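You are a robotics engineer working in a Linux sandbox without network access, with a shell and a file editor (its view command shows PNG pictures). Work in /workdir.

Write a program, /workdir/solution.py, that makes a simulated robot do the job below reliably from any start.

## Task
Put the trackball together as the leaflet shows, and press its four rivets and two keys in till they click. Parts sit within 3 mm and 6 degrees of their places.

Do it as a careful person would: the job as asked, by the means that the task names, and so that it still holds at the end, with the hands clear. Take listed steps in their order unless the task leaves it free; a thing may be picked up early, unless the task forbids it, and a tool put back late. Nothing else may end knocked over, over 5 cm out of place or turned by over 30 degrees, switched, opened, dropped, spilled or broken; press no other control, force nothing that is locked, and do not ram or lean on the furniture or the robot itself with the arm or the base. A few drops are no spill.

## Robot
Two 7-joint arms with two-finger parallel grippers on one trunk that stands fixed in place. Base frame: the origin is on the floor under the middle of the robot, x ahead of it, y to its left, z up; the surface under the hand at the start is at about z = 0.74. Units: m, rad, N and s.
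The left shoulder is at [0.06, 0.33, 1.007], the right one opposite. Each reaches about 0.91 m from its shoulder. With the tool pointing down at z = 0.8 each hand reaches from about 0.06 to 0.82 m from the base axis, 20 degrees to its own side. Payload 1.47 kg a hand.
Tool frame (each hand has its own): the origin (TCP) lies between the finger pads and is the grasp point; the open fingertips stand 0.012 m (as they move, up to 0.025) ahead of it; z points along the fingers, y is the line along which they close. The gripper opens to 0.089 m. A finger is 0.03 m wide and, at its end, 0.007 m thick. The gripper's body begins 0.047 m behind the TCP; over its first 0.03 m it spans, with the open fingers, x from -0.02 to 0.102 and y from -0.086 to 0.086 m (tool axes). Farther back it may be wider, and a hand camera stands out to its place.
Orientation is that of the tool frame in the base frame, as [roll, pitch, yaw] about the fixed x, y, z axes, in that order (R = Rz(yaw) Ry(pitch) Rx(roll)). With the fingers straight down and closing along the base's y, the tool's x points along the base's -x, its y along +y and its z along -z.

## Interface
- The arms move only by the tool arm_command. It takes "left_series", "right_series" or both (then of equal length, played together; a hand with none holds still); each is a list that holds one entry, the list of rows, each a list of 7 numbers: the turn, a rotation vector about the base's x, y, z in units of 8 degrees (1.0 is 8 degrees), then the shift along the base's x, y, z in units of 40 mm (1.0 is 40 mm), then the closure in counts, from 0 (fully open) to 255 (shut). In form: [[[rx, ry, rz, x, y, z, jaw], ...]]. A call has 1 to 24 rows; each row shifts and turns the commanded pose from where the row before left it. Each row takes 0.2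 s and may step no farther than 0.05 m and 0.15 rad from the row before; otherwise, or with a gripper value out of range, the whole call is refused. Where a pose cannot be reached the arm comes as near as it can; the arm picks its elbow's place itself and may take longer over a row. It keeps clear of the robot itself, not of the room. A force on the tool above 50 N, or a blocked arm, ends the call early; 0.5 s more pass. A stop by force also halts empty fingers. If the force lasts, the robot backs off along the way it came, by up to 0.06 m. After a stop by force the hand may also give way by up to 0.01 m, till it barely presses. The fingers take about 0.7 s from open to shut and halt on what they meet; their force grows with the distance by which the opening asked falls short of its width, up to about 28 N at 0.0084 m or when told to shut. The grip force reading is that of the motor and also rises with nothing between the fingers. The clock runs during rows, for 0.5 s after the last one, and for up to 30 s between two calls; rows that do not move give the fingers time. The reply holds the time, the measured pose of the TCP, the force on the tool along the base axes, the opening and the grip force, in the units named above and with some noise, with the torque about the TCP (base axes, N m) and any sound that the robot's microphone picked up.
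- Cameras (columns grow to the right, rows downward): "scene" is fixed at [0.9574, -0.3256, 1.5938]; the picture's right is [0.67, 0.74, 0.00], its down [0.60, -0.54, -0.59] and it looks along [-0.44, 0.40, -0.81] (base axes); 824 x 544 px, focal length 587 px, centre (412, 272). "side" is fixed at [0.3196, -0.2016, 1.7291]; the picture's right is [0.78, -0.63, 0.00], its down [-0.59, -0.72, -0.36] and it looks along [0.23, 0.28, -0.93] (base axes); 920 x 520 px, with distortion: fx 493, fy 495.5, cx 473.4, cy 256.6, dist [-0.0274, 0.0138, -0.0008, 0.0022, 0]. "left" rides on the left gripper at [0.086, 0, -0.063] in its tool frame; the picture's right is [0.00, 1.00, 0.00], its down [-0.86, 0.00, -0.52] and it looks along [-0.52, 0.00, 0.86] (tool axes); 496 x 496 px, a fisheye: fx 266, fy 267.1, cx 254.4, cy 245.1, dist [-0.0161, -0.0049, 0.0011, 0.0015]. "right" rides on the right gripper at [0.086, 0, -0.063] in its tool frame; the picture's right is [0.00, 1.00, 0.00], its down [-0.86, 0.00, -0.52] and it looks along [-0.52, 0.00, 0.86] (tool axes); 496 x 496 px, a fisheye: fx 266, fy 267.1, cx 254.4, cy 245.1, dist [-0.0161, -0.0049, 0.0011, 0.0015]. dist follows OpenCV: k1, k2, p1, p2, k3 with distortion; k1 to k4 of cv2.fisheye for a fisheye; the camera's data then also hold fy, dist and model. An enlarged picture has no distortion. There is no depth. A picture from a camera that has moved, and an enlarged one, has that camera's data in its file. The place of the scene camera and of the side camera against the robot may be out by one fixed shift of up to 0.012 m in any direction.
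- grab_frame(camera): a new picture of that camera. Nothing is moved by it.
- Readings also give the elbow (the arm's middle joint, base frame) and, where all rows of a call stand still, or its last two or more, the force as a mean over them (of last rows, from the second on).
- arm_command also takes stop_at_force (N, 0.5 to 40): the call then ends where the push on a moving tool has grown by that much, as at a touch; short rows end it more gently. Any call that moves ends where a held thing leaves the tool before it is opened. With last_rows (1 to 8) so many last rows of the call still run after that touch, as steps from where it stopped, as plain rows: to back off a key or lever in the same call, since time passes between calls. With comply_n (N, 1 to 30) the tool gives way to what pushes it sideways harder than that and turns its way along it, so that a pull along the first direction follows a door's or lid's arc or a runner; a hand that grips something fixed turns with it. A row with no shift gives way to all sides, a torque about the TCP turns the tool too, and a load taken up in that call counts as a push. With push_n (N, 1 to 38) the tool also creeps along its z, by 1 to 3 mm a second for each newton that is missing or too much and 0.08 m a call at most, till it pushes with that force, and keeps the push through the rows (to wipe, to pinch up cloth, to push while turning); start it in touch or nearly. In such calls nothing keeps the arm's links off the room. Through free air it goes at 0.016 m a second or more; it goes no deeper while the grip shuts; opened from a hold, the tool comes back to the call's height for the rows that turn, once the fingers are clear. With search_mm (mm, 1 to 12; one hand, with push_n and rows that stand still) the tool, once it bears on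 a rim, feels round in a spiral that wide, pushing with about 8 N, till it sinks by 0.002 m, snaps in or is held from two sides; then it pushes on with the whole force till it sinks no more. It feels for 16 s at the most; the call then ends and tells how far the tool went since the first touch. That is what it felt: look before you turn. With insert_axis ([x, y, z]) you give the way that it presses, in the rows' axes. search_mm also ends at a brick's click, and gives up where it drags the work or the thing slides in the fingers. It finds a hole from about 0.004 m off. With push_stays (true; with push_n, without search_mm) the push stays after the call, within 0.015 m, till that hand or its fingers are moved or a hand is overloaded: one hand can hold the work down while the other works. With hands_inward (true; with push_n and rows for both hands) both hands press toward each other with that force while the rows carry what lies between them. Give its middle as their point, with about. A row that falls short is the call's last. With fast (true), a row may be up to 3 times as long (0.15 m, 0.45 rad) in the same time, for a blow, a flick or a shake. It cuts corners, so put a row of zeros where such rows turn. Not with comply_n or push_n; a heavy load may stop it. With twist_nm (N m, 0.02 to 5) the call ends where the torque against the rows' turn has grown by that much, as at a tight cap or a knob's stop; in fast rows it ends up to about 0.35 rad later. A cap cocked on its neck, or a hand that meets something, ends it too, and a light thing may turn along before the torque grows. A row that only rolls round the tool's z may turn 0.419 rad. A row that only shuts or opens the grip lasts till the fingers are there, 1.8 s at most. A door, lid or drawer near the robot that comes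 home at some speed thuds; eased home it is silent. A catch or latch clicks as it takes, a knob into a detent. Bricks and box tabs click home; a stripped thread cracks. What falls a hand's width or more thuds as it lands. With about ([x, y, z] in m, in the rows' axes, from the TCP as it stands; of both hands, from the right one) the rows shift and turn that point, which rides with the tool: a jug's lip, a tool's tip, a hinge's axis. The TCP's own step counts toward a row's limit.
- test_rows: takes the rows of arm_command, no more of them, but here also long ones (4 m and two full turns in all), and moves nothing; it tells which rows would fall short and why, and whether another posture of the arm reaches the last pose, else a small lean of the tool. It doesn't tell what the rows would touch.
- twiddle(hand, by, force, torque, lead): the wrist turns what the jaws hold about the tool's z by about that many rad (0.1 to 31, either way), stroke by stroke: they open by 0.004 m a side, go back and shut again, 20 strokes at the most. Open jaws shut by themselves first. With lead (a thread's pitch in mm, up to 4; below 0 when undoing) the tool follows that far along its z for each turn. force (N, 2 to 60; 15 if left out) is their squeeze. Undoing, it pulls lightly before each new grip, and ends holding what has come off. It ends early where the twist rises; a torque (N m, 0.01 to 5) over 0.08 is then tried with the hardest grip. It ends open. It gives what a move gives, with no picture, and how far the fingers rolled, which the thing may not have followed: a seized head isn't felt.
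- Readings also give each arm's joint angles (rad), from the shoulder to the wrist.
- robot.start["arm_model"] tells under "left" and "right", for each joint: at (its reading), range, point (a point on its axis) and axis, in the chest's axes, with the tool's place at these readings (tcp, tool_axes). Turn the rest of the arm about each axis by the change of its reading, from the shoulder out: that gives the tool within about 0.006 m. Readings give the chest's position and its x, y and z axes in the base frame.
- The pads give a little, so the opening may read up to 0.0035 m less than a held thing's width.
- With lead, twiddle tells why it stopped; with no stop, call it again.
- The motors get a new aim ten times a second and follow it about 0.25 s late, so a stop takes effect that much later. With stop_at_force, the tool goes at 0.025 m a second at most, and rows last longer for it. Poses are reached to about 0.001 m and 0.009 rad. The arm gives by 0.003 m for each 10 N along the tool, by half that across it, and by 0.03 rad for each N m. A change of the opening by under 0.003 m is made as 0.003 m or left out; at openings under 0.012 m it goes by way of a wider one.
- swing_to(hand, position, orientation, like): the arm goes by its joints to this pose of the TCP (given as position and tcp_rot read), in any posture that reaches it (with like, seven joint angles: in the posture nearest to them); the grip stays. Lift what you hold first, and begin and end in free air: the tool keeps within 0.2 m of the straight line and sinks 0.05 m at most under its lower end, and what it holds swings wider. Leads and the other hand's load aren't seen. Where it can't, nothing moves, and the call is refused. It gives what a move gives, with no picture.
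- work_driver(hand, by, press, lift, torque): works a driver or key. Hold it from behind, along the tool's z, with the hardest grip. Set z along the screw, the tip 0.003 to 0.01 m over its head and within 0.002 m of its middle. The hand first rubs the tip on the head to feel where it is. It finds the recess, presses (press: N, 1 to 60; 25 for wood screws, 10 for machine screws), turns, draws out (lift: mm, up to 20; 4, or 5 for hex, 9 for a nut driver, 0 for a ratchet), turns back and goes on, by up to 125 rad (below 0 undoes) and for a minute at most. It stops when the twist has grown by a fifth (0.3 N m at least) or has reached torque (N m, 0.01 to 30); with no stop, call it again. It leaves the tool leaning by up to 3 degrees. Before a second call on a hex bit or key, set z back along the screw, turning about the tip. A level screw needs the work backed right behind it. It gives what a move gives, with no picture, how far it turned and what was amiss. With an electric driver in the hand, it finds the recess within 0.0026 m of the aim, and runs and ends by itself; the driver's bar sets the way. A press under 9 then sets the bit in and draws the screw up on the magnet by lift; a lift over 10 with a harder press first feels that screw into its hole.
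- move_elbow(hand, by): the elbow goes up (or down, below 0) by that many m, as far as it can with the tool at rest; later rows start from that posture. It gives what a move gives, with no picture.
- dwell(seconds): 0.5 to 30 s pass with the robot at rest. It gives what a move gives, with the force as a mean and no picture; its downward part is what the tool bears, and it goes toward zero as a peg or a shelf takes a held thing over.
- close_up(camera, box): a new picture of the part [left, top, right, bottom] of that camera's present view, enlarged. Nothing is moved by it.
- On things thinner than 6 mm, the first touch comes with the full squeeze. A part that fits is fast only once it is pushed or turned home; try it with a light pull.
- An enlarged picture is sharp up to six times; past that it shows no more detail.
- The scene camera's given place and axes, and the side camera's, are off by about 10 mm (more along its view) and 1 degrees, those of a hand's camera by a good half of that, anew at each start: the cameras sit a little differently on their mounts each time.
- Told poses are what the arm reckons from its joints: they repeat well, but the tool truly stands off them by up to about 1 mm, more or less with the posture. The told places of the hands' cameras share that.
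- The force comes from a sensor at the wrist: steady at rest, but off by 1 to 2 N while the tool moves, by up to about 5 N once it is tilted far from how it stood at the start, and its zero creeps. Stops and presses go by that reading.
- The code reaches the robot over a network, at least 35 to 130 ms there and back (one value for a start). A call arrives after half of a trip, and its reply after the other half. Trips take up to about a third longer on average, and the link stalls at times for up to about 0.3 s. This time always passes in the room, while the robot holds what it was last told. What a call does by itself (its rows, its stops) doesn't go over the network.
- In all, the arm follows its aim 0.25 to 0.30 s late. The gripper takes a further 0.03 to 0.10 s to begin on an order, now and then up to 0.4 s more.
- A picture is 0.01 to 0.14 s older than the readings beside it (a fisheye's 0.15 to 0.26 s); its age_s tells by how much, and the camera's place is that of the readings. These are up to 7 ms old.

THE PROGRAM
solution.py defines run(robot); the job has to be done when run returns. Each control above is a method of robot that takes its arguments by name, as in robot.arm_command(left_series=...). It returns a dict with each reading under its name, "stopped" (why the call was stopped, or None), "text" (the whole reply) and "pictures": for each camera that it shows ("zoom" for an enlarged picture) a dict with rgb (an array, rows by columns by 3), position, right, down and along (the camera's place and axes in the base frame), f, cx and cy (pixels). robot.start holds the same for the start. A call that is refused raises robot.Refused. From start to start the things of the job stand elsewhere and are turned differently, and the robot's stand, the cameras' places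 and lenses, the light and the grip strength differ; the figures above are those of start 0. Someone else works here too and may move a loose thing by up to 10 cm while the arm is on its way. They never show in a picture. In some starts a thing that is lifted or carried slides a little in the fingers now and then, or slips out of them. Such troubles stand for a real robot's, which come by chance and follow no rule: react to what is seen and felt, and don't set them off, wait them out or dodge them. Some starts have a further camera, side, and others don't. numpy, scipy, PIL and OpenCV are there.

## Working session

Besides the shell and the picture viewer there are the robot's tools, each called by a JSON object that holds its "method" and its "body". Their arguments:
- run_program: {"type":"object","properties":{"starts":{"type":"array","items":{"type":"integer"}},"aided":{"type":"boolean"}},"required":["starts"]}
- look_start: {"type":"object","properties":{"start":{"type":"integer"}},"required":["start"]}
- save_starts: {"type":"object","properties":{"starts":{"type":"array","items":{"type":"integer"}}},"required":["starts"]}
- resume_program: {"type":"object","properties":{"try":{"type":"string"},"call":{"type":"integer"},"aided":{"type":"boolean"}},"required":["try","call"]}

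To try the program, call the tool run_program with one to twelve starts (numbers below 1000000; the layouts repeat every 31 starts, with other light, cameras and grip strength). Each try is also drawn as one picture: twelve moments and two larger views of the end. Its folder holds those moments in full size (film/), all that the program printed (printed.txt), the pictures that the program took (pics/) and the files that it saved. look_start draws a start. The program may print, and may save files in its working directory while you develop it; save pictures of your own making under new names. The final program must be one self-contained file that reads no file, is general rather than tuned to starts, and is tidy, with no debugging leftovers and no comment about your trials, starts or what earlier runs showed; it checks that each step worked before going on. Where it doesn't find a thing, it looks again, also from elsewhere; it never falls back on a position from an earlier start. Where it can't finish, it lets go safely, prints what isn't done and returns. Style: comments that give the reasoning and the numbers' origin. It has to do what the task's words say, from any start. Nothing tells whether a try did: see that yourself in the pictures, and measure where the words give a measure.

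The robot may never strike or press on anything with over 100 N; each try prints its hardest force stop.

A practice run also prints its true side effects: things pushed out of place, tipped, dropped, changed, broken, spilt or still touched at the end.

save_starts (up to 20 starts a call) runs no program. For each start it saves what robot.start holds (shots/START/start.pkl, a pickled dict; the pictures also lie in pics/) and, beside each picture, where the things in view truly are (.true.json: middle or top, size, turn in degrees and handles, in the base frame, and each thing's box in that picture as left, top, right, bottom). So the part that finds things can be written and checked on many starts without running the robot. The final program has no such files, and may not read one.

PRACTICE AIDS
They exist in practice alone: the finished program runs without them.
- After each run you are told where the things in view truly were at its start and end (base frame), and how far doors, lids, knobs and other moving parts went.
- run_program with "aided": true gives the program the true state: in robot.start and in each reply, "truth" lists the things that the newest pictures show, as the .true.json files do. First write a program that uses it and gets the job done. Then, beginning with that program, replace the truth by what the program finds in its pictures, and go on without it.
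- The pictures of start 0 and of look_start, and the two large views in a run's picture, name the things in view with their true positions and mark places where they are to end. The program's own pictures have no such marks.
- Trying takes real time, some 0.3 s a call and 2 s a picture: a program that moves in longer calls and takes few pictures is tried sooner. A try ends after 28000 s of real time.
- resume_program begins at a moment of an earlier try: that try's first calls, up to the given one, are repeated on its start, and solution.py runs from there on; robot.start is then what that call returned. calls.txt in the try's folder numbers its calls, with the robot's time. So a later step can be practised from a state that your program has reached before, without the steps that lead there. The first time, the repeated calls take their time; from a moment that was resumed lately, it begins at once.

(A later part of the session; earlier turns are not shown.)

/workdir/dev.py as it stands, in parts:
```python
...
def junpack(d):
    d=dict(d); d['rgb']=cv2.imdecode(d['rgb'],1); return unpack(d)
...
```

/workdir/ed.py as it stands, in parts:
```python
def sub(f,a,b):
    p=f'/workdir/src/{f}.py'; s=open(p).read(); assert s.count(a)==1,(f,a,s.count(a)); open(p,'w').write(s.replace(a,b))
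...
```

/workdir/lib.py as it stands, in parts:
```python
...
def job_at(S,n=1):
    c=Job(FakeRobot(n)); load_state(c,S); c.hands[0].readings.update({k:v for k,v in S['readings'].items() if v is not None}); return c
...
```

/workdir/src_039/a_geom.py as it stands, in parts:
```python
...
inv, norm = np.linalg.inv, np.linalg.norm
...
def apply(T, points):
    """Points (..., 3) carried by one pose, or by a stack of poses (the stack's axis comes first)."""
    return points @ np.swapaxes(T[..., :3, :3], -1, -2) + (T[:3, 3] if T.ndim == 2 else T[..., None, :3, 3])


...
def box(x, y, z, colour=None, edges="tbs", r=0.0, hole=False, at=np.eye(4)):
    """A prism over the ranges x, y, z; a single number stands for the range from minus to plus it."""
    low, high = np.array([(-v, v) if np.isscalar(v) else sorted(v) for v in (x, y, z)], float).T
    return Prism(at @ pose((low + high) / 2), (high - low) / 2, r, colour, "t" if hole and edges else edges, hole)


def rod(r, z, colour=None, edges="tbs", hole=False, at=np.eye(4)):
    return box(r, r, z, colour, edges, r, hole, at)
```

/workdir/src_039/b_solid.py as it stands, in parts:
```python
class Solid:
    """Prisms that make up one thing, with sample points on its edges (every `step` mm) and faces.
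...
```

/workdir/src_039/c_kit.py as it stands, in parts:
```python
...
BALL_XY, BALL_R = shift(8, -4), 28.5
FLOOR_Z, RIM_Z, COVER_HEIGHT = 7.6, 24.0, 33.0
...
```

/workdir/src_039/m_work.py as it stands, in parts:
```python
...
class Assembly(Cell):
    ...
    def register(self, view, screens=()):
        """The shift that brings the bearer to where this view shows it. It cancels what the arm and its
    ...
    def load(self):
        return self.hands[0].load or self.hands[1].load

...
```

View /workdir/v/m.png

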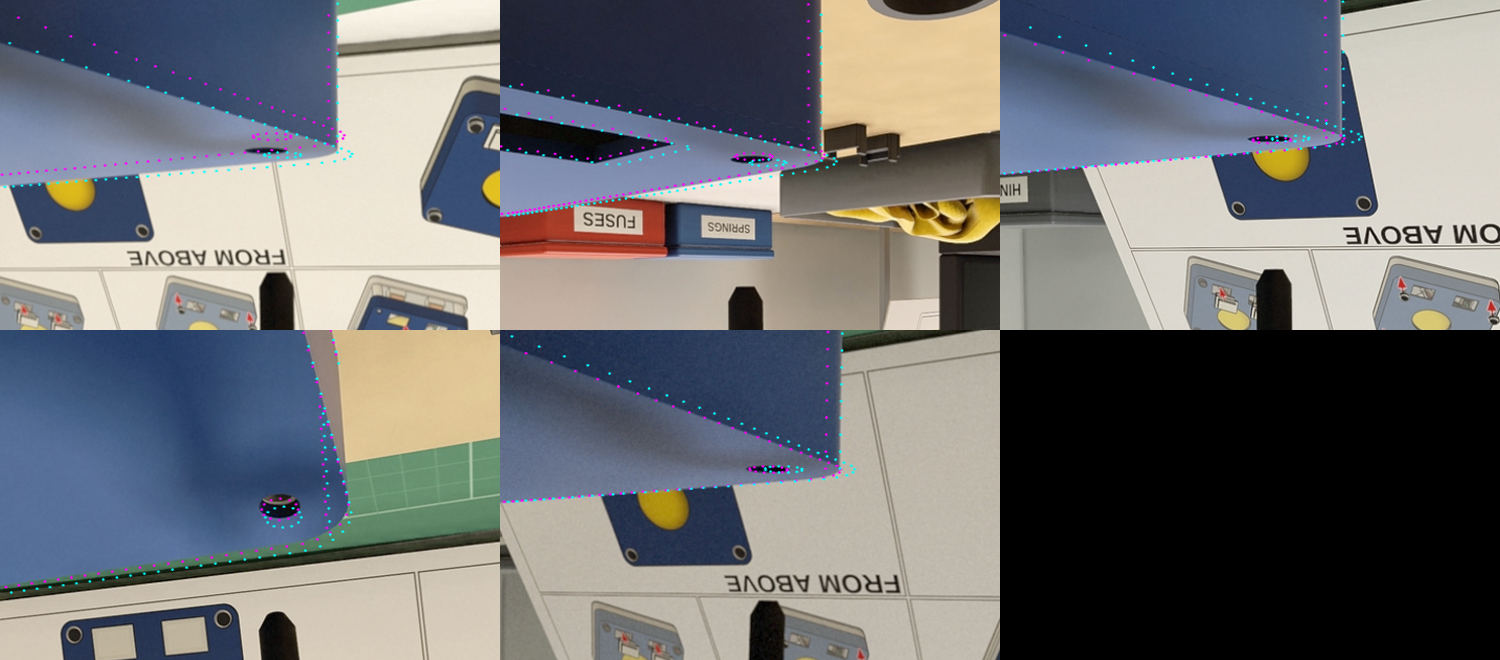

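```bash
cd /workdir && cat src/c_kit.py && cat t67.py && cat t68.py
```

```text
# ----------------------------------------------------------------------------------------------
# The kit and the gripper. All sizes come from fitting these shapes to enlarged pictures from several
# sides. The kit's frame has its origin on the board under the middle of the housing, z up, with
# the switch sockets toward -x.
# ----------------------------------------------------------------------------------------------

COLOURS = [None, "black", "white", "steel", "orange", "green", "yellow", "blue", "grey", "red", "gloss"]
BOARD_RGB = np.array([181.0, 160.0, 128.0])       # the board's colour when white is white
TABLE_Z = -10.0                                   # the board is 10 mm thick
WALL_Y = -625.0                                   # the table's right end stands against the room's wall
ALONG_X = turn(Y, 90)                             # lays a rod along x
POSTS = [shift(61 * a, 63 * b) for a in (-1, 1) for b in (-1, 1)]
SWITCH_SOCKETS = [shift(-51, 30 * b) for b in (-1, 1)]
SENSOR_SOCKETS = [shift(55, -27) @ turn(Z, 90), shift(-15, 43) @ turn(Z, 180)]     # +y faces the wheel
ENCODER_CRADLES = [shift(37, -4) @ turn(Z, -90), shift(8, 25) @ turn(Z, 180)]      # +x faces the sensor
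IDLER_CRADLE = shift(-12.5, -24.5) @ turn(Z, -45)
BALL_XY, BALL_R = shift(8, -4), 28.5
FLOOR_Z, RIM_Z, COVER_HEIGHT = 7.6, 24.0, 33.0
COVER_Z = RIM_Z + COVER_HEIGHT


def cradle(at, base, colour):
    """Two seats for a roller's bearings, each a pedestal between two cheeks and an end wall."""
    prisms = []
    for a in (-1, 1):
        prisms += [box((17.5 * a, 20 * a), 10.7, (base, base + 12.5), colour, at=at),
                   box((11 * a, 17.5 * a), 8.5, (base, base + 8.4), colour, "t", at=at)]
        prisms += [box((11 * a, 17.5 * a), (8.5 * b, 10.7 * b), (base, base + 15.3), colour, at=at) for b in (-1, 1)]
    return prisms


def housing_shell():
    prisms = []
    for a in (-1, 1):
        prisms += [box((70 * a, 73 * a), 63, (0, RIM_Z), "white", "t"),
                   box(61, (72 * a, 75 * a), (0, RIM_Z), "white", "t")]
    for at in POSTS:
        prisms += [rod(7.5, (FLOOR_Z, 54.25), "white", "ts", at=at), rod(3.3, (40, 54.25), hole=True, at=at)]
    return prisms


def housing_inside():
    prisms = [box(70, 72, (0, FLOOR_Z), "grey", "")]
    for at in SWITCH_SOCKETS:
        prisms += [box(8.5, 12.5, (FLOOR_Z, 26), "white", at=at), box(6.5, 10.5, (20, 26), hole=True, at=at)]
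    for at in SENSOR_SOCKETS:
        prisms += [box(13.5, 7.5, (FLOOR_Z, 13), "white", at=at), box(11.5, 5.5, (FLOOR_Z, 13), hole=True, at=at)]
    for at in ENCODER_CRADLES + [IDLER_CRADLE]:
        prisms += cradle(at, FLOOR_Z, "white")
    return prisms


def roller():
    """A steel barrel with a bearing at each end; the bearings have red seals."""
    prisms = [rod(6, 12, "steel", "s", at=ALONG_X)]
    for a in (-1, 1):
        prisms += [rod(8, (12 * a, 17 * a), "steel", at=ALONG_X),
                   rod(6.4, (16.8 * a, 17.1 * a), "red", "t" if a > 0 else "b", at=ALONG_X)]
    return prisms


HOUSING = Solid(housing_shell() + housing_inside(), 2.5)
IDLER = Solid(roller(), 1.5)
ENCODER = Solid(roller() + [rod(1.5, (17, 22), "steel", "s", at=ALONG_X), rod(13, (22, 24), "black", at=ALONG_X)], 1.5)
SENSOR = Solid([box(11, 5, (-16, -9), "black"), box(11, 0.8, (-9, 16), "green"),
                box(7.2, (-4.8, -0.8), (4.5, 14.5), "white")]
               + [box((2.4 * a, 4.9 * a), (0.8, 9), (-2, 6), "black") for a in (-1, 1)], 1.5, 0.2)
SWITCH = Solid([box(10, 6, (-10, 6), "orange"), rod(2.6, (6, 10), "white")], 1.5, 0.2)
KEY = Solid([box(14.5, 10.5, (-10, 3), "white"), box(18, 14, (3, 5), "white"),
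             box(14, 10, (6.8, 10), "white", r=1.5)], 2.0, 0.35)
# The top of a rivet's head is bevelled, and so glossy that it may look grey.
RIVET = Solid([rod(7, (3.8, 10.7), "black"), rod(6.2, (10.7, 11.4), "gloss", "t"), rod(2.95, (-8.5, 3.8), "black", "s"),
               rod(1.5, (-11.5, -8.5), "black", "b")], 1.0)
COVER = Solid([box(73, 75, (0, COVER_HEIGHT), "blue", r=12), rod(27.5, (0, COVER_HEIGHT), hole=True, at=BALL_XY),
               box(70, 72, (3 - COVER_HEIGHT, 0), edges="", r=9, hole=True, at=turn(X, 180))]
              + [box(11.1, 15.1, (0, COVER_HEIGHT), hole=True, at=at) for at in SWITCH_SOCKETS]
              + [rod(3.2, (0, COVER_HEIGHT), hole=True, at=at) for at in POSTS], 3.0)

BALL = Sphere(BALL_R, "yellow")

# The leaflet's steps, in its order: each part's pose when it is in its place. A sensor's foot all but
# touches the wheel, so it goes a quarter of a millimetre toward the far side of its socket.
STEPS = ([("encoder", at @ shift(z=24)) for at in ENCODER_CRADLES] + [("idler", IDLER_CRADLE @ shift(z=24))]
         + [("sensor", at @ shift(0, -0.25, FLOOR_Z + 16)) for at in SENSOR_SOCKETS]
         + [("switch", at @ turn(Z, 90) @ shift(z=30)) for at in SWITCH_SOCKETS]
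         + [("ball", BALL_XY @ shift(z=42.7)), ("cover", shift(z=RIM_Z))]
         + [("rivet", at @ shift(z=COVER_Z - 3.5)) for at in POSTS]
         + [("key", at @ turn(Z, 90) @ shift(z=COVER_Z - 3)) for at in SWITCH_SOCKETS])

# The housing is fixed on a board, which also bears spare cradles, a ring and a rack for rivets.
BOARD = Solid([box((-175, 125), 320, (TABLE_Z, 0), edges="")], 40)
FIXTURES = Solid([prism for y in (126, 198, 270) for prism in cradle(shift(65, y) @ turn(Z, 90), 0, "grey")]
                 + [rod(18, (0, 5), "grey", at=shift(-55, 135)), rod(14, (0, 5), hole=True, at=shift(-55, 135)),
                    box((-91, -69), (-287, -123), (0, 10), "grey")]
                 + [rod(3.3, (0, 10), hole=True, at=shift(-80, -139 - 44 * k)) for k in range(4)], 2.0)
# Beside the board stand a tray and the leaflet, an A3 sheet that leans back by 30 degrees.
TRAY = Solid([box(90, 90, (0, 44), "grey", "ts", r=13)], 5)
LEAFLET = Solid([box((0, 3), 210, (0, 297), "white", "bs", at=turn(Y, 30))], 8)

PAD_HALF, PAD_LENGTH, PAD_CORNER = 15.5, 38.0, 4.0


def tip_of(gap):
    """How far the fingertips stand ahead of the TCP: they swing on 55 mm links, from 12 mm when
    open to 25 mm at an opening of 17.9 mm."""
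    return np.sqrt(55.0 ** 2 - (gap / 2 - 8.93) ** 2) - 30.04


@functools.cache
def gripper(gap):
    """What of the gripper stands in its camera's way. The last 9 mm of a finger are the pad alone, 7 mm
    thick; behind that it is 13 mm, and a link runs from its root to a knuckle on the body."""
    tip, prisms = tip_of(gap), [box((-22, 30), 52, (-60, -47), edges="")]
    for b in (-1, 1):
        upright = shift(0, b * (gap / 2 + 3.5), tip - PAD_LENGTH / 2) @ turn(X, -90)
        root, knuckle = np.array([0, b * (gap / 2 + 12), tip - 40]), np.array([0, b * (44 + 0.3 * gap), -55])
        link = pose(root) @ turn(X, -b * angle(knuckle - root, Z))
        prisms += [box(PAD_HALF, PAD_LENGTH / 2, 3.5, r=PAD_CORNER, edges="", at=upright),
                   box(10, (b * (gap / 2 + 7), b * (gap / 2 + 13)), (tip - PAD_LENGTH, tip - 9), edges=""),
                   box(12, 9, (0, norm(knuckle - root)), edges="", at=link)]
    return Solid(prisms, 10.0)
from lib import *
import glob
rows=[]
for f in sorted(glob.glob('runs/03[459]_start*/rec.pkl')):
    run=f.split('/')[1]; last=None
    for k,r in enumerate(records(run)):
        if r['tag']=='grip': last=r
        if r['tag']=='feel' and r['ok'] and last is not None and r['kind'] in('rivet','key','switch','sensor'):
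            c=job_at(last['state']); h=[h for h in c.hands if h.load][0]; v=junpack(last['view'])
            home=r['home']; seatT=home@inv(r['grip']); end=r['dabs'][-1][2]
            name=r['kind']; seats=[c.seat(s) for s in range(15) if STEPS[s][0]==name]; seat=min(seats,key=lambda S:norm(S[:3,3]-seatT[:3,3]))
            rows.append(dict(run=run,k=k,kind=name,side=r['side'],state=last['state'],view=last['view'],seat=seat,reg=seatT[:3,3]-seat[:3,3],end=end,n=len(r['dabs'])-1,sight=r['sight']))
pickle.dump(rows,open('/tmp/reg.pkl','wb'))
for kind in('rivet','key','switch','sensor'):
    R=[r for r in rows if r['kind']==kind]; a=np.array([r['end'][:2] for r in R]); b=np.array([(r['end']+r['reg'])[:2] for r in R])
    print(kind,len(R),'with reg',np.percentile(norm(a,axis=1),[50,75,90,97]),'without',np.percentile(norm(b,axis=1),[50,75,90,97]))
for r in rows:
    if r['n']>6 or norm(r['reg'][:2])>1.9: print(r['run'][:3],r['run'][9:],r['k'],r['kind'],r['side'][0],r['seat'][:2,3].round(),'n',r['n'],'reg',r['reg'].round(1),'end',r['end'].round(1),'sight',r['sight'])
from lib import *
rows=pickle.load(open('/tmp/reg.pkl','rb')); ims=[]
for r in rows:
    if r['kind']=='rivet' and norm(r['reg'][:2])>2.8:
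        c=job_at(r['state']); h=[h for h in c.hands if h.load][0]; v=junpack(r['view']); b=c.bearer()
        M=c.register(v,[(h.load.solid,h.held)]); print(r['run'],r['k'],gap_between(b.T,M@b.T)*[1,1,1,57,57,57],v.rgb.shape,len(v.visible_outline(b.solid,b.T,())[0]),support(b.solid,b.T,v,0.8),support(b.solid,M@b.T,v,0.8))
        im=overlay(v,[(b.solid,b.T),(b.solid,M@b.T)],500); ims.append(cv2.copyMakeBorder(im[:330],0,max(330-len(im),0),0,0,0))
sheet(ims,'v/m.png',3)
```

```bash
cd /workdir && cat src/m_work.py && cat src/b_solid.py
```

```text
# ----------------------------------------------------------------------------------------------
# The work: taking a part, laying it down another way, putting it in and pressing it home.
# ----------------------------------------------------------------------------------------------

GUARD_N, TOUCH_N = 6.0, 4.0                       # well above the 1 to 2 N by which a moving tool's reading errs
WEDGE_N = 12.0                                    # enough for a rivet's cone to bend the arm a millimetre aside
FINE = (2.5, 2, 1.5, 1, 0.7, 0.5)                 # how far (mm) a close fit looks for edges, round by round
EMPTY = 1.2                                       # the thinnest thing that is gripped is a wheel of 2 mm
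PUSH_FITS = ("rivet", "key")
# How far over its seat a part meets the rim, and how far aside it may be and still pass it (mm).
MOUTHS = {"encoder": (4.1, 0.6), "idler": (4.1, 0.6), "sensor": (5.4, 0.5), "switch": (6.0, 0.5),
          "ball": (5.0, 2.0), "cover": (30.0, 1.5), "rivet": (15.0, 1.1), "key": (13.0, 0.6)}
DABS = 30


def next_spot(sight, play, misses, rise):
    """Where to dab next, sideways from where the seat was seen, after the dabs that met its rim at `misses`.
    One camera places a seat to 0.45 mm across its line of sight and 0.8 mm along it, now and then far
    worse. A rim that is met higher than expected, by `rise`, was nearer along that line."""
    spots, along = 0.2 * np.array(list(itertools.product(range(-15, 16), repeat=2))), unit(sight[:2])
    off = (spots - 0.5 * rise * sight[:2] / min(sight[2], -0.5)) @ np.c_[along / 0.8, along[::-1] * (-1, 1) / 0.45]

    def passes(places):
        return np.exp(-(norm(np.array(places)[:, None] - spots, axis=2) / play) ** 4)

    chance = (1 + (off ** 2).sum(1) / 6) ** -4 * (1 - 0.9 * passes(misses)).prod(0)
    return spots[(passes(spots) @ chance).argmax()]


class Assembly(Cell):
    def feel_to(self, hand, T, force, speed=25):
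        """Moves to T unless the tool meets something, and tells whether it got within 2 mm. A tilted
        tool's force reading errs by up to 5 N, so a stop counts only if the next move gets no farther."""
        for _ in range(3):
            before = hand.tool[:3, 3]
            if not hand.move(T, speed=speed, stop_at_force=force)["stopped"] or norm(hand.tool[:3, 3] - T[:3, 3]) < 2:
                return True
            if norm(hand.tool[:3, 3] - before) < 2:
                break
        return False

    def lower(self, hand, T):
        """Down to T: quickly while the fingertips are over the tallest thing, the ball, then feeling its way."""
        over = raised(T, 115 if hand.load else 80)
        if T[2, 3] < over[2, 3] < hand.tool[2, 3] and hand.move(over)["stopped"]:
            raise Trouble("the hand was stopped on its way down")
        if not self.feel_to(hand, T, GUARD_N):
            raise Trouble("the hand met something on its way down")

    def take(self, part, hold):
        """Looks at the part from close by, and picks it up if it still lies there."""
        hand, back = hold.hand, hold.tool @ shift(z=-BACK_OFF)
        self.fly(hand, raised(back), hold.posture)
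        hand.set_opening(opening_for(part, hold))
        self.lower(hand, back)
        hand.settle()
        view, screens = hand.look(apply(part.T, part.solid.hull), 1.0), screens_of(self.others(part))
        # One view cannot tell how far off the part is, so it is kept at its height.
        T = fit(part.solid, part.T, [view], FINE[:5], screens, (part.T, firmness((0.6, 0.6, 0.12), 1.5)))
        off = norm(apply(T, part.solid.hull) - apply(part.T, part.solid.hull), axis=1).max()
        if off > 3.5 or match(part.solid, T, [view], screens) < (max(0.85 * part.quality, PLAUSIBLE) if part.inspected else GOOD):
            self.things.remove(part)
            raise Trouble(f"the {part.kind.name} is not where it was")
        aim = T @ inv(part.T) @ hold.tool
        self.lower(hand, aim)
        hand.set_opening(0)
        hand.load, hand.grip, hand.width = part, hold.grip @ inv(aim) @ hand.tool, hold.width
        self.check_load(hand)
        hand.move(shift(z=30) @ hand.tool, speed=50)
        self.check_load(hand)

    def check_load(self, hand, roughly=False):
        """The opening may read 3.5 mm under the width of what is held."""
        if hand.gap < EMPTY or not (roughly or hand.width - 4 < hand.gap < hand.width + 3):
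            raise Trouble(f"the {hand.load.kind.name} is not rightly in the fingers")

    def measure_grip(self, hand, view):
        """Finds the part between the pads. These square it up, but it may have slid or swivelled on them,
        and a key may also have rolled on the thin edges of its flange."""
        solid, tool, expected = hand.load.solid, hand.tool, hand.held
        axes, pivot = np.kron(np.eye(2), tool[:3, :3]), tool @ shift(z=tip_of(hand.gap) - 4)
        aside, edge = unit(np.cross(tool[:3, 1], expected[:3, 3] - view.eye)), np.cross(Y, hand.grip[2, :3])
        turns = [turn(Y, swivel) for swivel in (0, -6, 6, -13, 13)]
        turns += [turn(unit(edge), roll) for roll in (-4, 4, -8, 8) if solid is KEY]
        results, shown = [], len(view.visible_outline(solid, expected, ())[0])
        for slide, turned in itertools.product((0, -3, 3, -6, 6, -9, 9), turns):
            T = pose(slide * aside) @ pivot @ turned @ inv(pivot) @ expected
            T = fit(solid, T, [view], FINE, (), (T, axes @ firmness(0.25 + abs(slide) / 3, (0.5, 2, 0.5)) @ axes.T))
            # Mostly it has not moved at all; and a pose that hides much of it is cheaply matched.
            moved = gap_between(expected, T)
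            doubt = 0.012 * norm(moved[:3]) + 0.006 * np.degrees(norm(moved[3:]))
            results.append((match(solid, T, [view], ()) * min(len(view.visible_outline(solid, T, ())[0]) / (0.85 * shown + 1), 1), doubt, T))
        quality, _, T = max(results, key=lambda result: result[0] - result[1])
        if quality < PLAUSIBLE:
            raise Trouble(f"the {hand.load.kind.name} cannot be made out in the fingers")
        hand.grip = inv(T) @ tool

    def bearer(self):
        """What the next parts go into: the housing, or its cover once that is on."""
        return next((cover for cover in self.parts("cover") if cover.seat is not None), self.things[0])

    def register(self, view, screens=()):
        """The shift that brings the bearer to where this view shows it. It cancels what the arm and its
        camera are off by in this posture."""
        base = self.bearer()
        screens = solids(thing for thing in self.others(base) if thing.kind and thing is not self.load()) + list(screens)
        # One view cannot tell how far off it is. That is left to the arm, which errs half as much in height.
        depth = np.r_[unit((apply(base.T, 30 * Z) - view.eye) * (1, 1, 4)), 0, 0, 0]
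        weight = firmness(1.5, (0.05, 0.05, 0.5)) + firmness(0.25, 1)[0, 0] * np.outer(depth, depth)
        return fit(base.solid, base.T, [view], (3.5,) + FINE, screens, (base.T, weight)) @ inv(base.T)

    def load(self):
        return self.hands[0].load or self.hands[1].load

    def let_go(self, hand, away):
        """Opens the jaws just enough, and draws back by the step `away`."""
        hand.set_opening(max(hand.width, hand.gap) + PLAY)
        hand.load = None
        hand.move(pose(away) @ hand.tool, speed=40)

    def lay_down(self, hold):
        """Lets the part go once it, or a finger, touches down."""
        hand, part = hold.hand, hold.hand.load
        self.carry(hand, shift(z=20) @ hold.tool, hold.posture)
        self.check_load(hand, roughly=True)
        self.lower(hand, shift(z=20) @ hold.tool)
        self.feel_to(hand, shift(z=-0.7) @ hold.tool, TOUCH_N, speed=15)
        self.check_load(hand, roughly=True)
        self.let_go(hand, -30 * hand.tool[:3, 2])
        part.T = hold.pose

    def put_in(self, hold, seat):
        """Sets the held part into its seat. It is let go only once it is down; else it is lifted and aimed anew."""
        hand, part, over_seat = hold.hand, hold.hand.load, False
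        for _ in range(3):
            drop = hold.pose[2, 3] - seat[2, 3]
            hover = shift(z=HOVER - drop) @ hold.tool
            if not over_seat:
                self.carry(hand, hover, hold.posture)
            self.lower(hand, hover)
            self.check_load(hand)
            hand.settle()
            around = apply(hand.held, part.solid.hull)[:, None] + 8 * spread(12)
            view = hand.look(np.vstack([*around, square(seat[:3, 3], 30)]), 1.0)
            self.measure_grip(hand, view)
            tool = hold.pose @ hand.grip
            over_seat = hold.room.clearance(tool[None], np.array([hand.width + PLAY]))[0] > 0 and hand.spare_reach(tool) > 3
            home = self.register(view, [(part.solid, hand.held)]) @ shift(z=-drop) @ tool
            if over_seat and self.feel_in(hand, home, drop, unit(seat[:3, 3] - view.eye)):
                self.let_go(hand, 20 * Z)
                part.T = seat
                return
            if not over_seat:
                grips = Grips([(hand.grip, hand.width, 0)])
                holds = choose(grips, seat_site([hand], hold.room, grips, part.kind, seat))
                if not holds:
                    break
                hold = holds[0]
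        raise Trouble(f"the {part.kind.name} would not go in as it was held")

    def feel_in(self, hand, home, drop, sight):
        """Dabs the part down till it passes its seat's rim, lowers the tool to `drop` over its pose `home`,
        and tells whether that worked. A seat's play is no more than the arm's scatter of half a millimetre.
        The part is lifted between dabs, because sliding it on the rim would drag the light board along."""
        def offset():
            return hand.tool[:3, 3] - home[:3, 3]

        mouth, play = MOUTHS[hand.load.kind.name]
        rims, misses, scatter, aim, rise = [mouth], [], [np.zeros(2)], np.zeros(2), 0.0
        hand.move(shift(z=mouth + 3) @ home, speed=25, stop_at_force=GUARD_N)
        while len(misses) < DABS and offset()[2] < mouth + 6:
            top, rim, floor = mouth + max(rise, 0) + 3, mouth + rise, drop + rise - 0.7
            hand.move(*(shift(*place) @ home for place in ((*offset()[:2], top), (*aim, top), (*aim, rim - 2.5))),
                      speed=12, stop_at_force=TOUCH_N)
            deep = (mouth + drop) / 2 + rise
            for force, least in ((TOUCH_N, floor), (WEDGE_N, deep)):
                if least < offset()[2] < rim - 1.4:
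                    hand.move(shift(z=floor - offset()[2]) @ hand.tool, speed=12, stop_at_force=force)
            self.check_load(hand)
            if offset()[2] < deep:
                return True
            rims, misses, scatter = rims + [offset()[2]], misses + [offset()[:2]], scatter + [offset()[:2] - aim]
            rise = np.clip(np.median(rims) - mouth, -3, 3)
            aim = next_spot(sight, play, misses, rise) - np.mean(scatter, 0)
        hand.move(shift(z=HOVER - offset()[2]) @ hand.tool, speed=40)
        return False

    def press(self, part, force):
        """Presses a rivet or key straight down with the shut fingertips, and returns what was heard."""
        top = pose(apply(part.T, part.solid.hull[:, 2].max() * Z))
        # A leaning tool presses with the edge of its tips.
        grips = Grips([(turn(Y, 180 + pitch) @ shift(15 * np.sign(pitch), 0, -tip_of(0.0)), 0.0, abs(pitch) / 10)
                       for pitch in range(-50, 51, 10)])
        holds = choose(grips, Site(self.hands, Room(self.others(part), top[:3, 3]), grips, top @ np.array(SPINS), False))
        if not holds:
            raise Trouble(f"the {part.kind.name} cannot be reached to press it")
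        hand, tool = holds[0].hand, holds[0].tool
        self.fly(hand, raised(tool), holds[0].posture)
        hand.set_opening(0)
        self.lower(hand, shift(z=6) @ tool)
        hand.sounds.clear()
        # A stretched arm gives by up to 0.7 mm for each newton; the stroke is long enough to end by its force.
        hand.move(shift(z=-3 - 0.7 * force) @ tool, speed=8, stop_at_force=force)
        hand.move(shift(z=25) @ hand.tool, speed=40)
        return list(hand.sounds)


class Solid:
    """Prisms that make up one thing, with sample points on its edges (every `step` mm) and faces.
    Rounded edges are seen `inset` mm inside both their faces."""

    def __init__(self, prisms, step=2.0, inset=0.0):
        self.prisms, self.step, self.inset = prisms, step, inset
        self.bodies = []
        for prism in prisms:
            if prism.hole:
                self.bodies[-1][1].append(prism)
            else:
                self.bodies.append((prism, []))
        self.frames = np.array([b.T for b, _ in self.bodies])
        self.halves = np.array([b.half for b, _ in self.bodies])
        self.rounds = np.array([b.round for b, _ in self.bodies])
        self.colours = np.array([COLOURS.index(b.colour) for b, _ in self.bodies])
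        self.hulls = [apply(b.T, np.vstack([b.corners() + up * b.half[2] for up in (Z, -Z)])) for b, _ in self.bodies]
        self.hull = np.vstack(self.hulls)
        self.radius = norm(self.hull, axis=1).max()
        self.sample_edges()
        self.sample_faces()

    def distance(self, points):
        result = np.full(points.shape[:-1], np.inf)
        for body, holes in self.bodies:
            d = body.distance(points)
            for hole in holes:
                d = np.maximum(d, -hole.distance(points))
            result = np.minimum(result, d)
        return result

    def sample_edges(self):
        """Each edge point has the normals of the two faces that meet there, and its body's number."""
        rows, self.barrels = [np.zeros((0, 10))], []
        for k, (body, holes) in enumerate(self.bodies):
            for prism in [body] + holes:
                rim, out = prism.rim(self.step)
                count = max(int(round(2 * prism.half[2] / self.step)), 1)
                heights = ((np.arange(count) + 0.5) / count * 2 - 1)[:, None] * prism.half[2] * Z
                found = [(rim + up * prism.half[2], -out if prism.hole else out, up)
                         for name, up in (("t", Z), ("b", -Z)) if name in prism.edges]
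                if "s" in prism.edges and prism.r == 0:
                    found += [(heights + prism.half * (a, b, 0), a * X, b * Y) for a in (-1, 1) for b in (-1, 1)]
                elif "s" in prism.edges:
                    self.barrels.append((k, heights))
                for p, n1, n2 in found:
                    R, zero = prism.T[:3, :3].T, np.zeros_like(p)
                    rows.append(np.c_[apply(prism.T, p), (zero + n1) @ R, (zero + n2) @ R, zero[:, 0] + k])
        self.edge = np.vstack(rows)
        self.edge[:, :3] -= self.inset * (self.edge[:, 3:6] + self.edge[:, 6:9])

    def sample_faces(self):
        rows = []
        for k, (body, _) in enumerate(self.bodies):
            cells = [((np.arange(n) + 0.5) / n * 2 - 1) * h
                     for h, n in zip(body.half, np.maximum(np.round(1.4 * body.half / self.step), 1))]
            rim, out = body.rim(1.4 * self.step)
            flat = np.array([(a, b, 0) for a in cells[0] for b in cells[1]])
            found = [(rim + h * Z, out) for h in cells[2]]
            found += [(flat + up * body.half[2], 0 * flat + up) for up in (Z, -Z)]
            for p, n in found:
                rows.append(np.c_[apply(body.T, p), n @ body.T[:3, :3].T, np.full(len(p), k)])
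        rows = np.vstack(rows)
        keep = (self.distance(rows[:, :3] + 0.3 * rows[:, 3:6]) > 0.1) & (self.distance(rows[:, :3]) < 0.05)
        self.face = rows[keep]

    def blocks(self, eye, points, own=None, grow=0.0):
        """Whether the lines of sight from the eye to the points pass through a body other than their own."""
        R = self.frames[:, :3, :3]
        start = np.einsum("ki,kij->kj", eye - self.frames[:, :3, 3], R)[:, None]
        ray = (points - eye) @ R + 1e-9
        half = self.halves[:, None] + grow
        a, b = (-half - start) / ray, (half - start) / ray
        enter, leave = np.minimum(a, b).max(2), np.maximum(a, b).min(2)
        if self.rounds.any():
            s, d, r = start[self.rounds, :, :2], ray[self.rounds, :, :2], half[self.rounds, :, 0]
            dd, sd = (d * d).sum(2), (s * d).sum(2)
            root = np.sqrt(np.maximum(sd * sd - dd * ((s * s).sum(2) - r * r), 0))
            enter[self.rounds] = np.maximum(enter[self.rounds], (-sd - root) / dd)
            leave[self.rounds] = np.minimum(leave[self.rounds], (-sd + root) / dd)
        hit = (enter < leave) & (leave > 0) & (enter < 1 - 0.05 / norm(points - eye, axis=1))
        if own is not None:
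            hit[own, np.arange(len(points))] = False
        return hit.any(0)

    def outline(self, eye):
        """The edge points seen from the eye, and the directions across the edges there."""
        p, n1, n2, own = self.edge[:, :3], self.edge[:, 3:6], self.edge[:, 6:9], self.edge[:, 9]
        sight = unit(eye - p)
        c1, c2 = (n1 * sight).sum(1), (n2 * sight).sum(1)
        across = unit(np.cross(np.cross(n1, n2), sight))
        across *= np.sign((across * (n1 + n2)).sum(1) + 1e-9)[:, None]
        # A face seen edge-on would give two edges in one place; its far edge is left out.
        rows = [np.c_[p, across, own][np.maximum(c1, c2) > 0.06]]
        for k, heights in self.barrels:
            body = self.bodies[k][0]
            local = (eye - body.T[:3, 3]) @ body.T[:3, :3]
            far = np.hypot(local[0], local[1])
            if far > 1.5 * body.r:
                for a in np.arctan2(local[1], local[0]) + np.array([-1, 1]) * np.arccos(body.r / far):
                    n = np.array([np.cos(a), np.sin(a), 0])
                    p = heights + np.sign(n) * (body.half - body.r) + n * body.r
                    rows.append(np.c_[apply(body.T, p), np.tile(np.r_[body.T[:3, :3] @ n, k], (len(p), 1))])
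        rows = np.vstack(rows)
        seen = ~self.blocks(eye, rows[:, :3], rows[:, 6].astype(int), -0.02)
        return rows[seen, :3], rows[seen, 3:6]

    def surface(self, eye):
        """The face points seen from the eye, with their colours and the share of the view that each takes."""
        p, n, own = self.face[:, :3], self.face[:, 3:6], self.face[:, 6].astype(int)
        facing = (n * unit(eye - p)).sum(1)
        p, own, facing = p[facing > 0.15], own[facing > 0.15], facing[facing > 0.15]
        seen = ~self.blocks(eye, p, own, -0.02)
        return p[seen], self.colours[own[seen]], facing[seen]


class Sphere:
    """A ball, with the same means as a Solid."""

    def __init__(self, radius, colour):
        self.radius, self.colours = radius, np.array([COLOURS.index(colour)])
        self.T, self.half, self.bodies = np.eye(4), np.full(3, radius), [(self, [])]
        self.face = np.c_[radius * spread(400), spread(400)]
        self.hull = self.face[:, :3]
        self.hulls = [self.hull]

    def distance(self, points):
        return norm(points, axis=-1) - self.radius

    def blocks(self, eye, points):
        ray = points - eye
        nearest = eye + ray * np.clip(-(ray @ eye) / (ray * ray).sum(1), 0, 1)[:, None]
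        return norm(nearest, axis=1) < self.radius

    def outline(self, eye):
        first = unit(np.cross(eye, [0.36, 0.48, 0.8]))
        around, rise = np.linspace(0, 2 * np.pi, 90, endpoint=False)[:, None], self.radius / norm(eye)
        out = (first * np.cos(around) + np.cross(unit(eye), first) * np.sin(around)) * np.sqrt(1 - rise ** 2) + rise * unit(eye)
        return self.radius * out, out

    def surface(self, eye):
        facing = self.face[:, 3:] @ unit(eye)
        return self.face[facing > 0.3, :3], np.repeat(self.colours, (facing > 0.3).sum()), facing[facing > 0.3]
```

```bash
cd /workdir && cat lib.py && cat > t69.py <<'EOF'
from lib import *
import lib, sys
rows=pickle.load(open('/tmp/reg.pkl','rb'))
out=[]
for r in rows:
    if r['kind'] in('rivet','key'):
        c=job_at(r['state']); h=[h for h in c.hands if h.load][0]; v=junpack(r['view'])
        M=c.register(v,[(h.load.solid,h.held)])
        new=apply(M,r['seat'][:3,3])-r['seat'][:3,3]
        out.append((r['kind'],r['end']+r['reg'],r['reg'],new,r['run'],r['k'],r['n']))
for kind in('rivet','key'):
    R=[o for o in out if o[0]==kind]
    for name,f in(('none',lambda o:0*o[2]),('old',lambda o:o[2]),('new',lambda o:o[3])):
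        e=np.array([norm((o[1]-f(o))[:2]) for o in R]); print(kind,name,len(R),np.percentile(e,[50,75,90,97,100]).round(2))
for o in out:
    if norm(o[3][:2])>1.7 or norm(o[2][:2])>2.2 or norm((o[1]-o[3])[:2])>1.8: print(o[0],o[4],o[5],'n',o[6],'total',o[1].round(1),'old',o[2].round(1),'new',o[3].round(1))
EOF
python3 - <<'EOF'
import sys; sys.path.insert(0,'/workdir')
from ed import *
sub('c_kit','COVER = Solid([box(73, 75, (0, COVER_HEIGHT), "blue", r=12), rod(27.5, (0, COVER_HEIGHT), hole=True, at=BALL_XY),','COVER = Solid([box(73, 75, (0, COVER_HEIGHT), "blue", "tb", r=12), rod(27.5, (0, COVER_HEIGHT), hole=True, at=BALL_XY),')
EOF
grep -n "def box" -A12 src/b_solid.py src/a_geom.py | head -40; time PYTHONPATH=. python3 t69.py
```

```text
import build,pickle,sys,time
exec(build.source()+open('/workdir/dev.py').read())
class FakeRobot:
    class Refused(Exception): pass
    def __init__(s,n): s.start=pickle.load(open(f'/workdir/shots/{n}/start.pkl','rb'))
def job_at(S,n=1):
    c=Job(FakeRobot(n)); load_state(c,S); c.hands[0].readings.update({k:v for k,v in S['readings'].items() if v is not None}); return c
exec(open('/workdir/data.py').read())
def job_of(s,views=False):
    D=pickle.load(open(RUNS[s],'rb'))
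    class Rb: start=D['start']; Refused=FakeRobot.Refused
    c=Job(Rb())
    for h,(b,m) in zip(c.hands,D['cal']): h.base,h.mount=b,m
    c.things=[Thing(x,np.eye(4)) for x in (HOUSING,BOARD,FIXTURES)]+[Thing(x,T) for x,T in zip((TRAY,LEAFLET),pickle.load(open(f'/workdir/v/furn{s}.pkl','rb')))]
    c.things+=[Thing(KINDS[k].solid,KINDS[k].squared(T),KINDS[k],.7) for k,T in pickle.load(open(f'/workdir/v/found{s}.pkl','rb'))]
    if views:
        c.views=[unpack(d) for d in D['views']]
        for v in c.views: balance(v)
    return c
src/a_geom.py:114:def box(x, y, z, colour=None, edges="tbs", r=0.0, hole=False, at=np.eye(4)):
src/a_geom.py-115-    """A prism over the ranges x, y, z; a single number stands for the range from minus to plus it."""
src/a_geom.py-116-    low, high = np.array([(-v, v) if np.isscalar(v) else sorted(v) for v in (x, y, z)], float).T
src/a_geom.py-117-    return Prism(at @ pose((low + high) / 2), (high - low) / 2, r, colour, "t" if hole and edges else edges, hole)
src/a_geom.py-118-
src/a_geom.py-119-
src/a_geom.py-120-def rod(r, z, colour=None, edges="tbs", hole=False, at=np.eye(4)):
src/a_geom.py-121-    return box(r, r, z, colour, edges, r, hole, at)Traceback (most recent call last):
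  File "/workdir/t69.py", line 1, in <module>
    from lib import *
  File "/workdir/lib.py", line 2, in <module>
    exec(build.source()+open('/workdir/dev.py').read())
    ~~~~^^^^^^^^^^^^^^^^^^^^^^^^^^^^^^^^^^^^^^^^^^^^^^^
  File "<string>", line 6, in <module>
ModuleNotFoundError: No module named 'cv2'

real	0m0.141s
user	0m0.098s
sys	0m0.017s
```

```bash
cd /workdir && which -a python3 python; python3 -c "import sys; print(sys.version, sys.path)"; python3 -c "import cv2; print(cv2.__version__)"; echo "PP=$PYTHONPATH"
```

```text
/bin/python3
/bin/python
4.12.0
```

```bash
cd /workdir && time python3 t69.py
```

```text
rivet none 127 [0.89 1.16 1.64 2.55 3.42]
rivet old 127 [0.62 0.98 1.63 2.32 3.91]
rivet new 127 [0.63 0.99 1.65 2.22 3.84]
key none 61 [0.82 1.08 1.42 1.7  1.81]
key old 61 [0.63 0.89 1.17 1.52 1.91]
key new 61 [0.6  0.88 1.15 1.53 1.92]
rivet 034_start56 54 n 2 total [-0.5 -1.4  6.1] old [-0.7 -1.7 -0. ] new [-0.7 -1.7  0. ]
rivet 034_start57 94 n 7 total [ 1.  -1.3  5.9] old [-0.9  0.1 -0.1] new [-0.8 -0.  -0.1]
rivet 034_start58 107 n 20 total [ 2.3 -1.9  6.6] old [ 5.4 -4.3  1.1] new [ 0.6 -1.3  2.2]
rivet 034_start62 113 n 2 total [-1.2  2.7  2. ] old [-0.3  1.8 -0.3] new [ 1.6  0.1 -0.8]
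rivet 034_start65 61 n 2 total [1.3 0.9 4.4] old [1.9 0.8 0.1] new [1.7 0.8 0.2]
key 034_start65 81 n 49 total [ 0.5 -0.4  9.4] old [-1.4 -0.4 -0. ] new [-1.5 -0.5 -0.1]
rivet 034_start76 72 n 2 total [-0.1  1.4 10.7] old [0.6 2.1 0.3] new [-1.6  0.7  0.6]
rivet 035_start67 71 n 7 total [0.2 0.6 4.5] old [-0.6 -1.2 -0.8] new [-0.6 -1.2 -0.8]
rivet 035_start69 49 n 12 total [2.7 2.1 5.1] old [0.4 0.1 0.2] new [0.4 0.1 0.2]
rivet 035_start89 61 n 10 total [ 0.2  2.5 11.4] old [1.1 4.6 0.4] new [ 0.  -0.2  0.6]
rivet 039_start107 76 n 13 total [ 0.  -1.4  6.9] old [-1.5 -0.2 -0.2] new [-1.5 -0.2 -0.2]
rivet 039_start108 53 n 8 total [1.8 1.  4. ] old [ 0.5 -0.4 -0.1] new [ 0.5 -0.4 -0.1]
rivet 039_start108 58 n 5 total [ 1.4 -1.6  8.2] old [-0.4 -0.8 -0. ] new [-0.4 -0.8 -0. ]
rivet 039_start122 75 n 29 total [ 0.8  0.5 10.7] old [ 4.1  1.4 -0.7] new [-0.5  0.  -0.1]
rivet 039_start122 81 n 23 total [ 1.3 -1.2  9.6] old [3.1 0.2 0.4] new [-0.7  0.1 -0.1]
rivet 039_start95 69 n 4 total [ 0.8  0.5 10.2] old [ 3.2  1.1 -0.5] new [-0.2  0.1  0. ]
real	0m9.276s
user	0m9.122s
sys	0m0.642s
```

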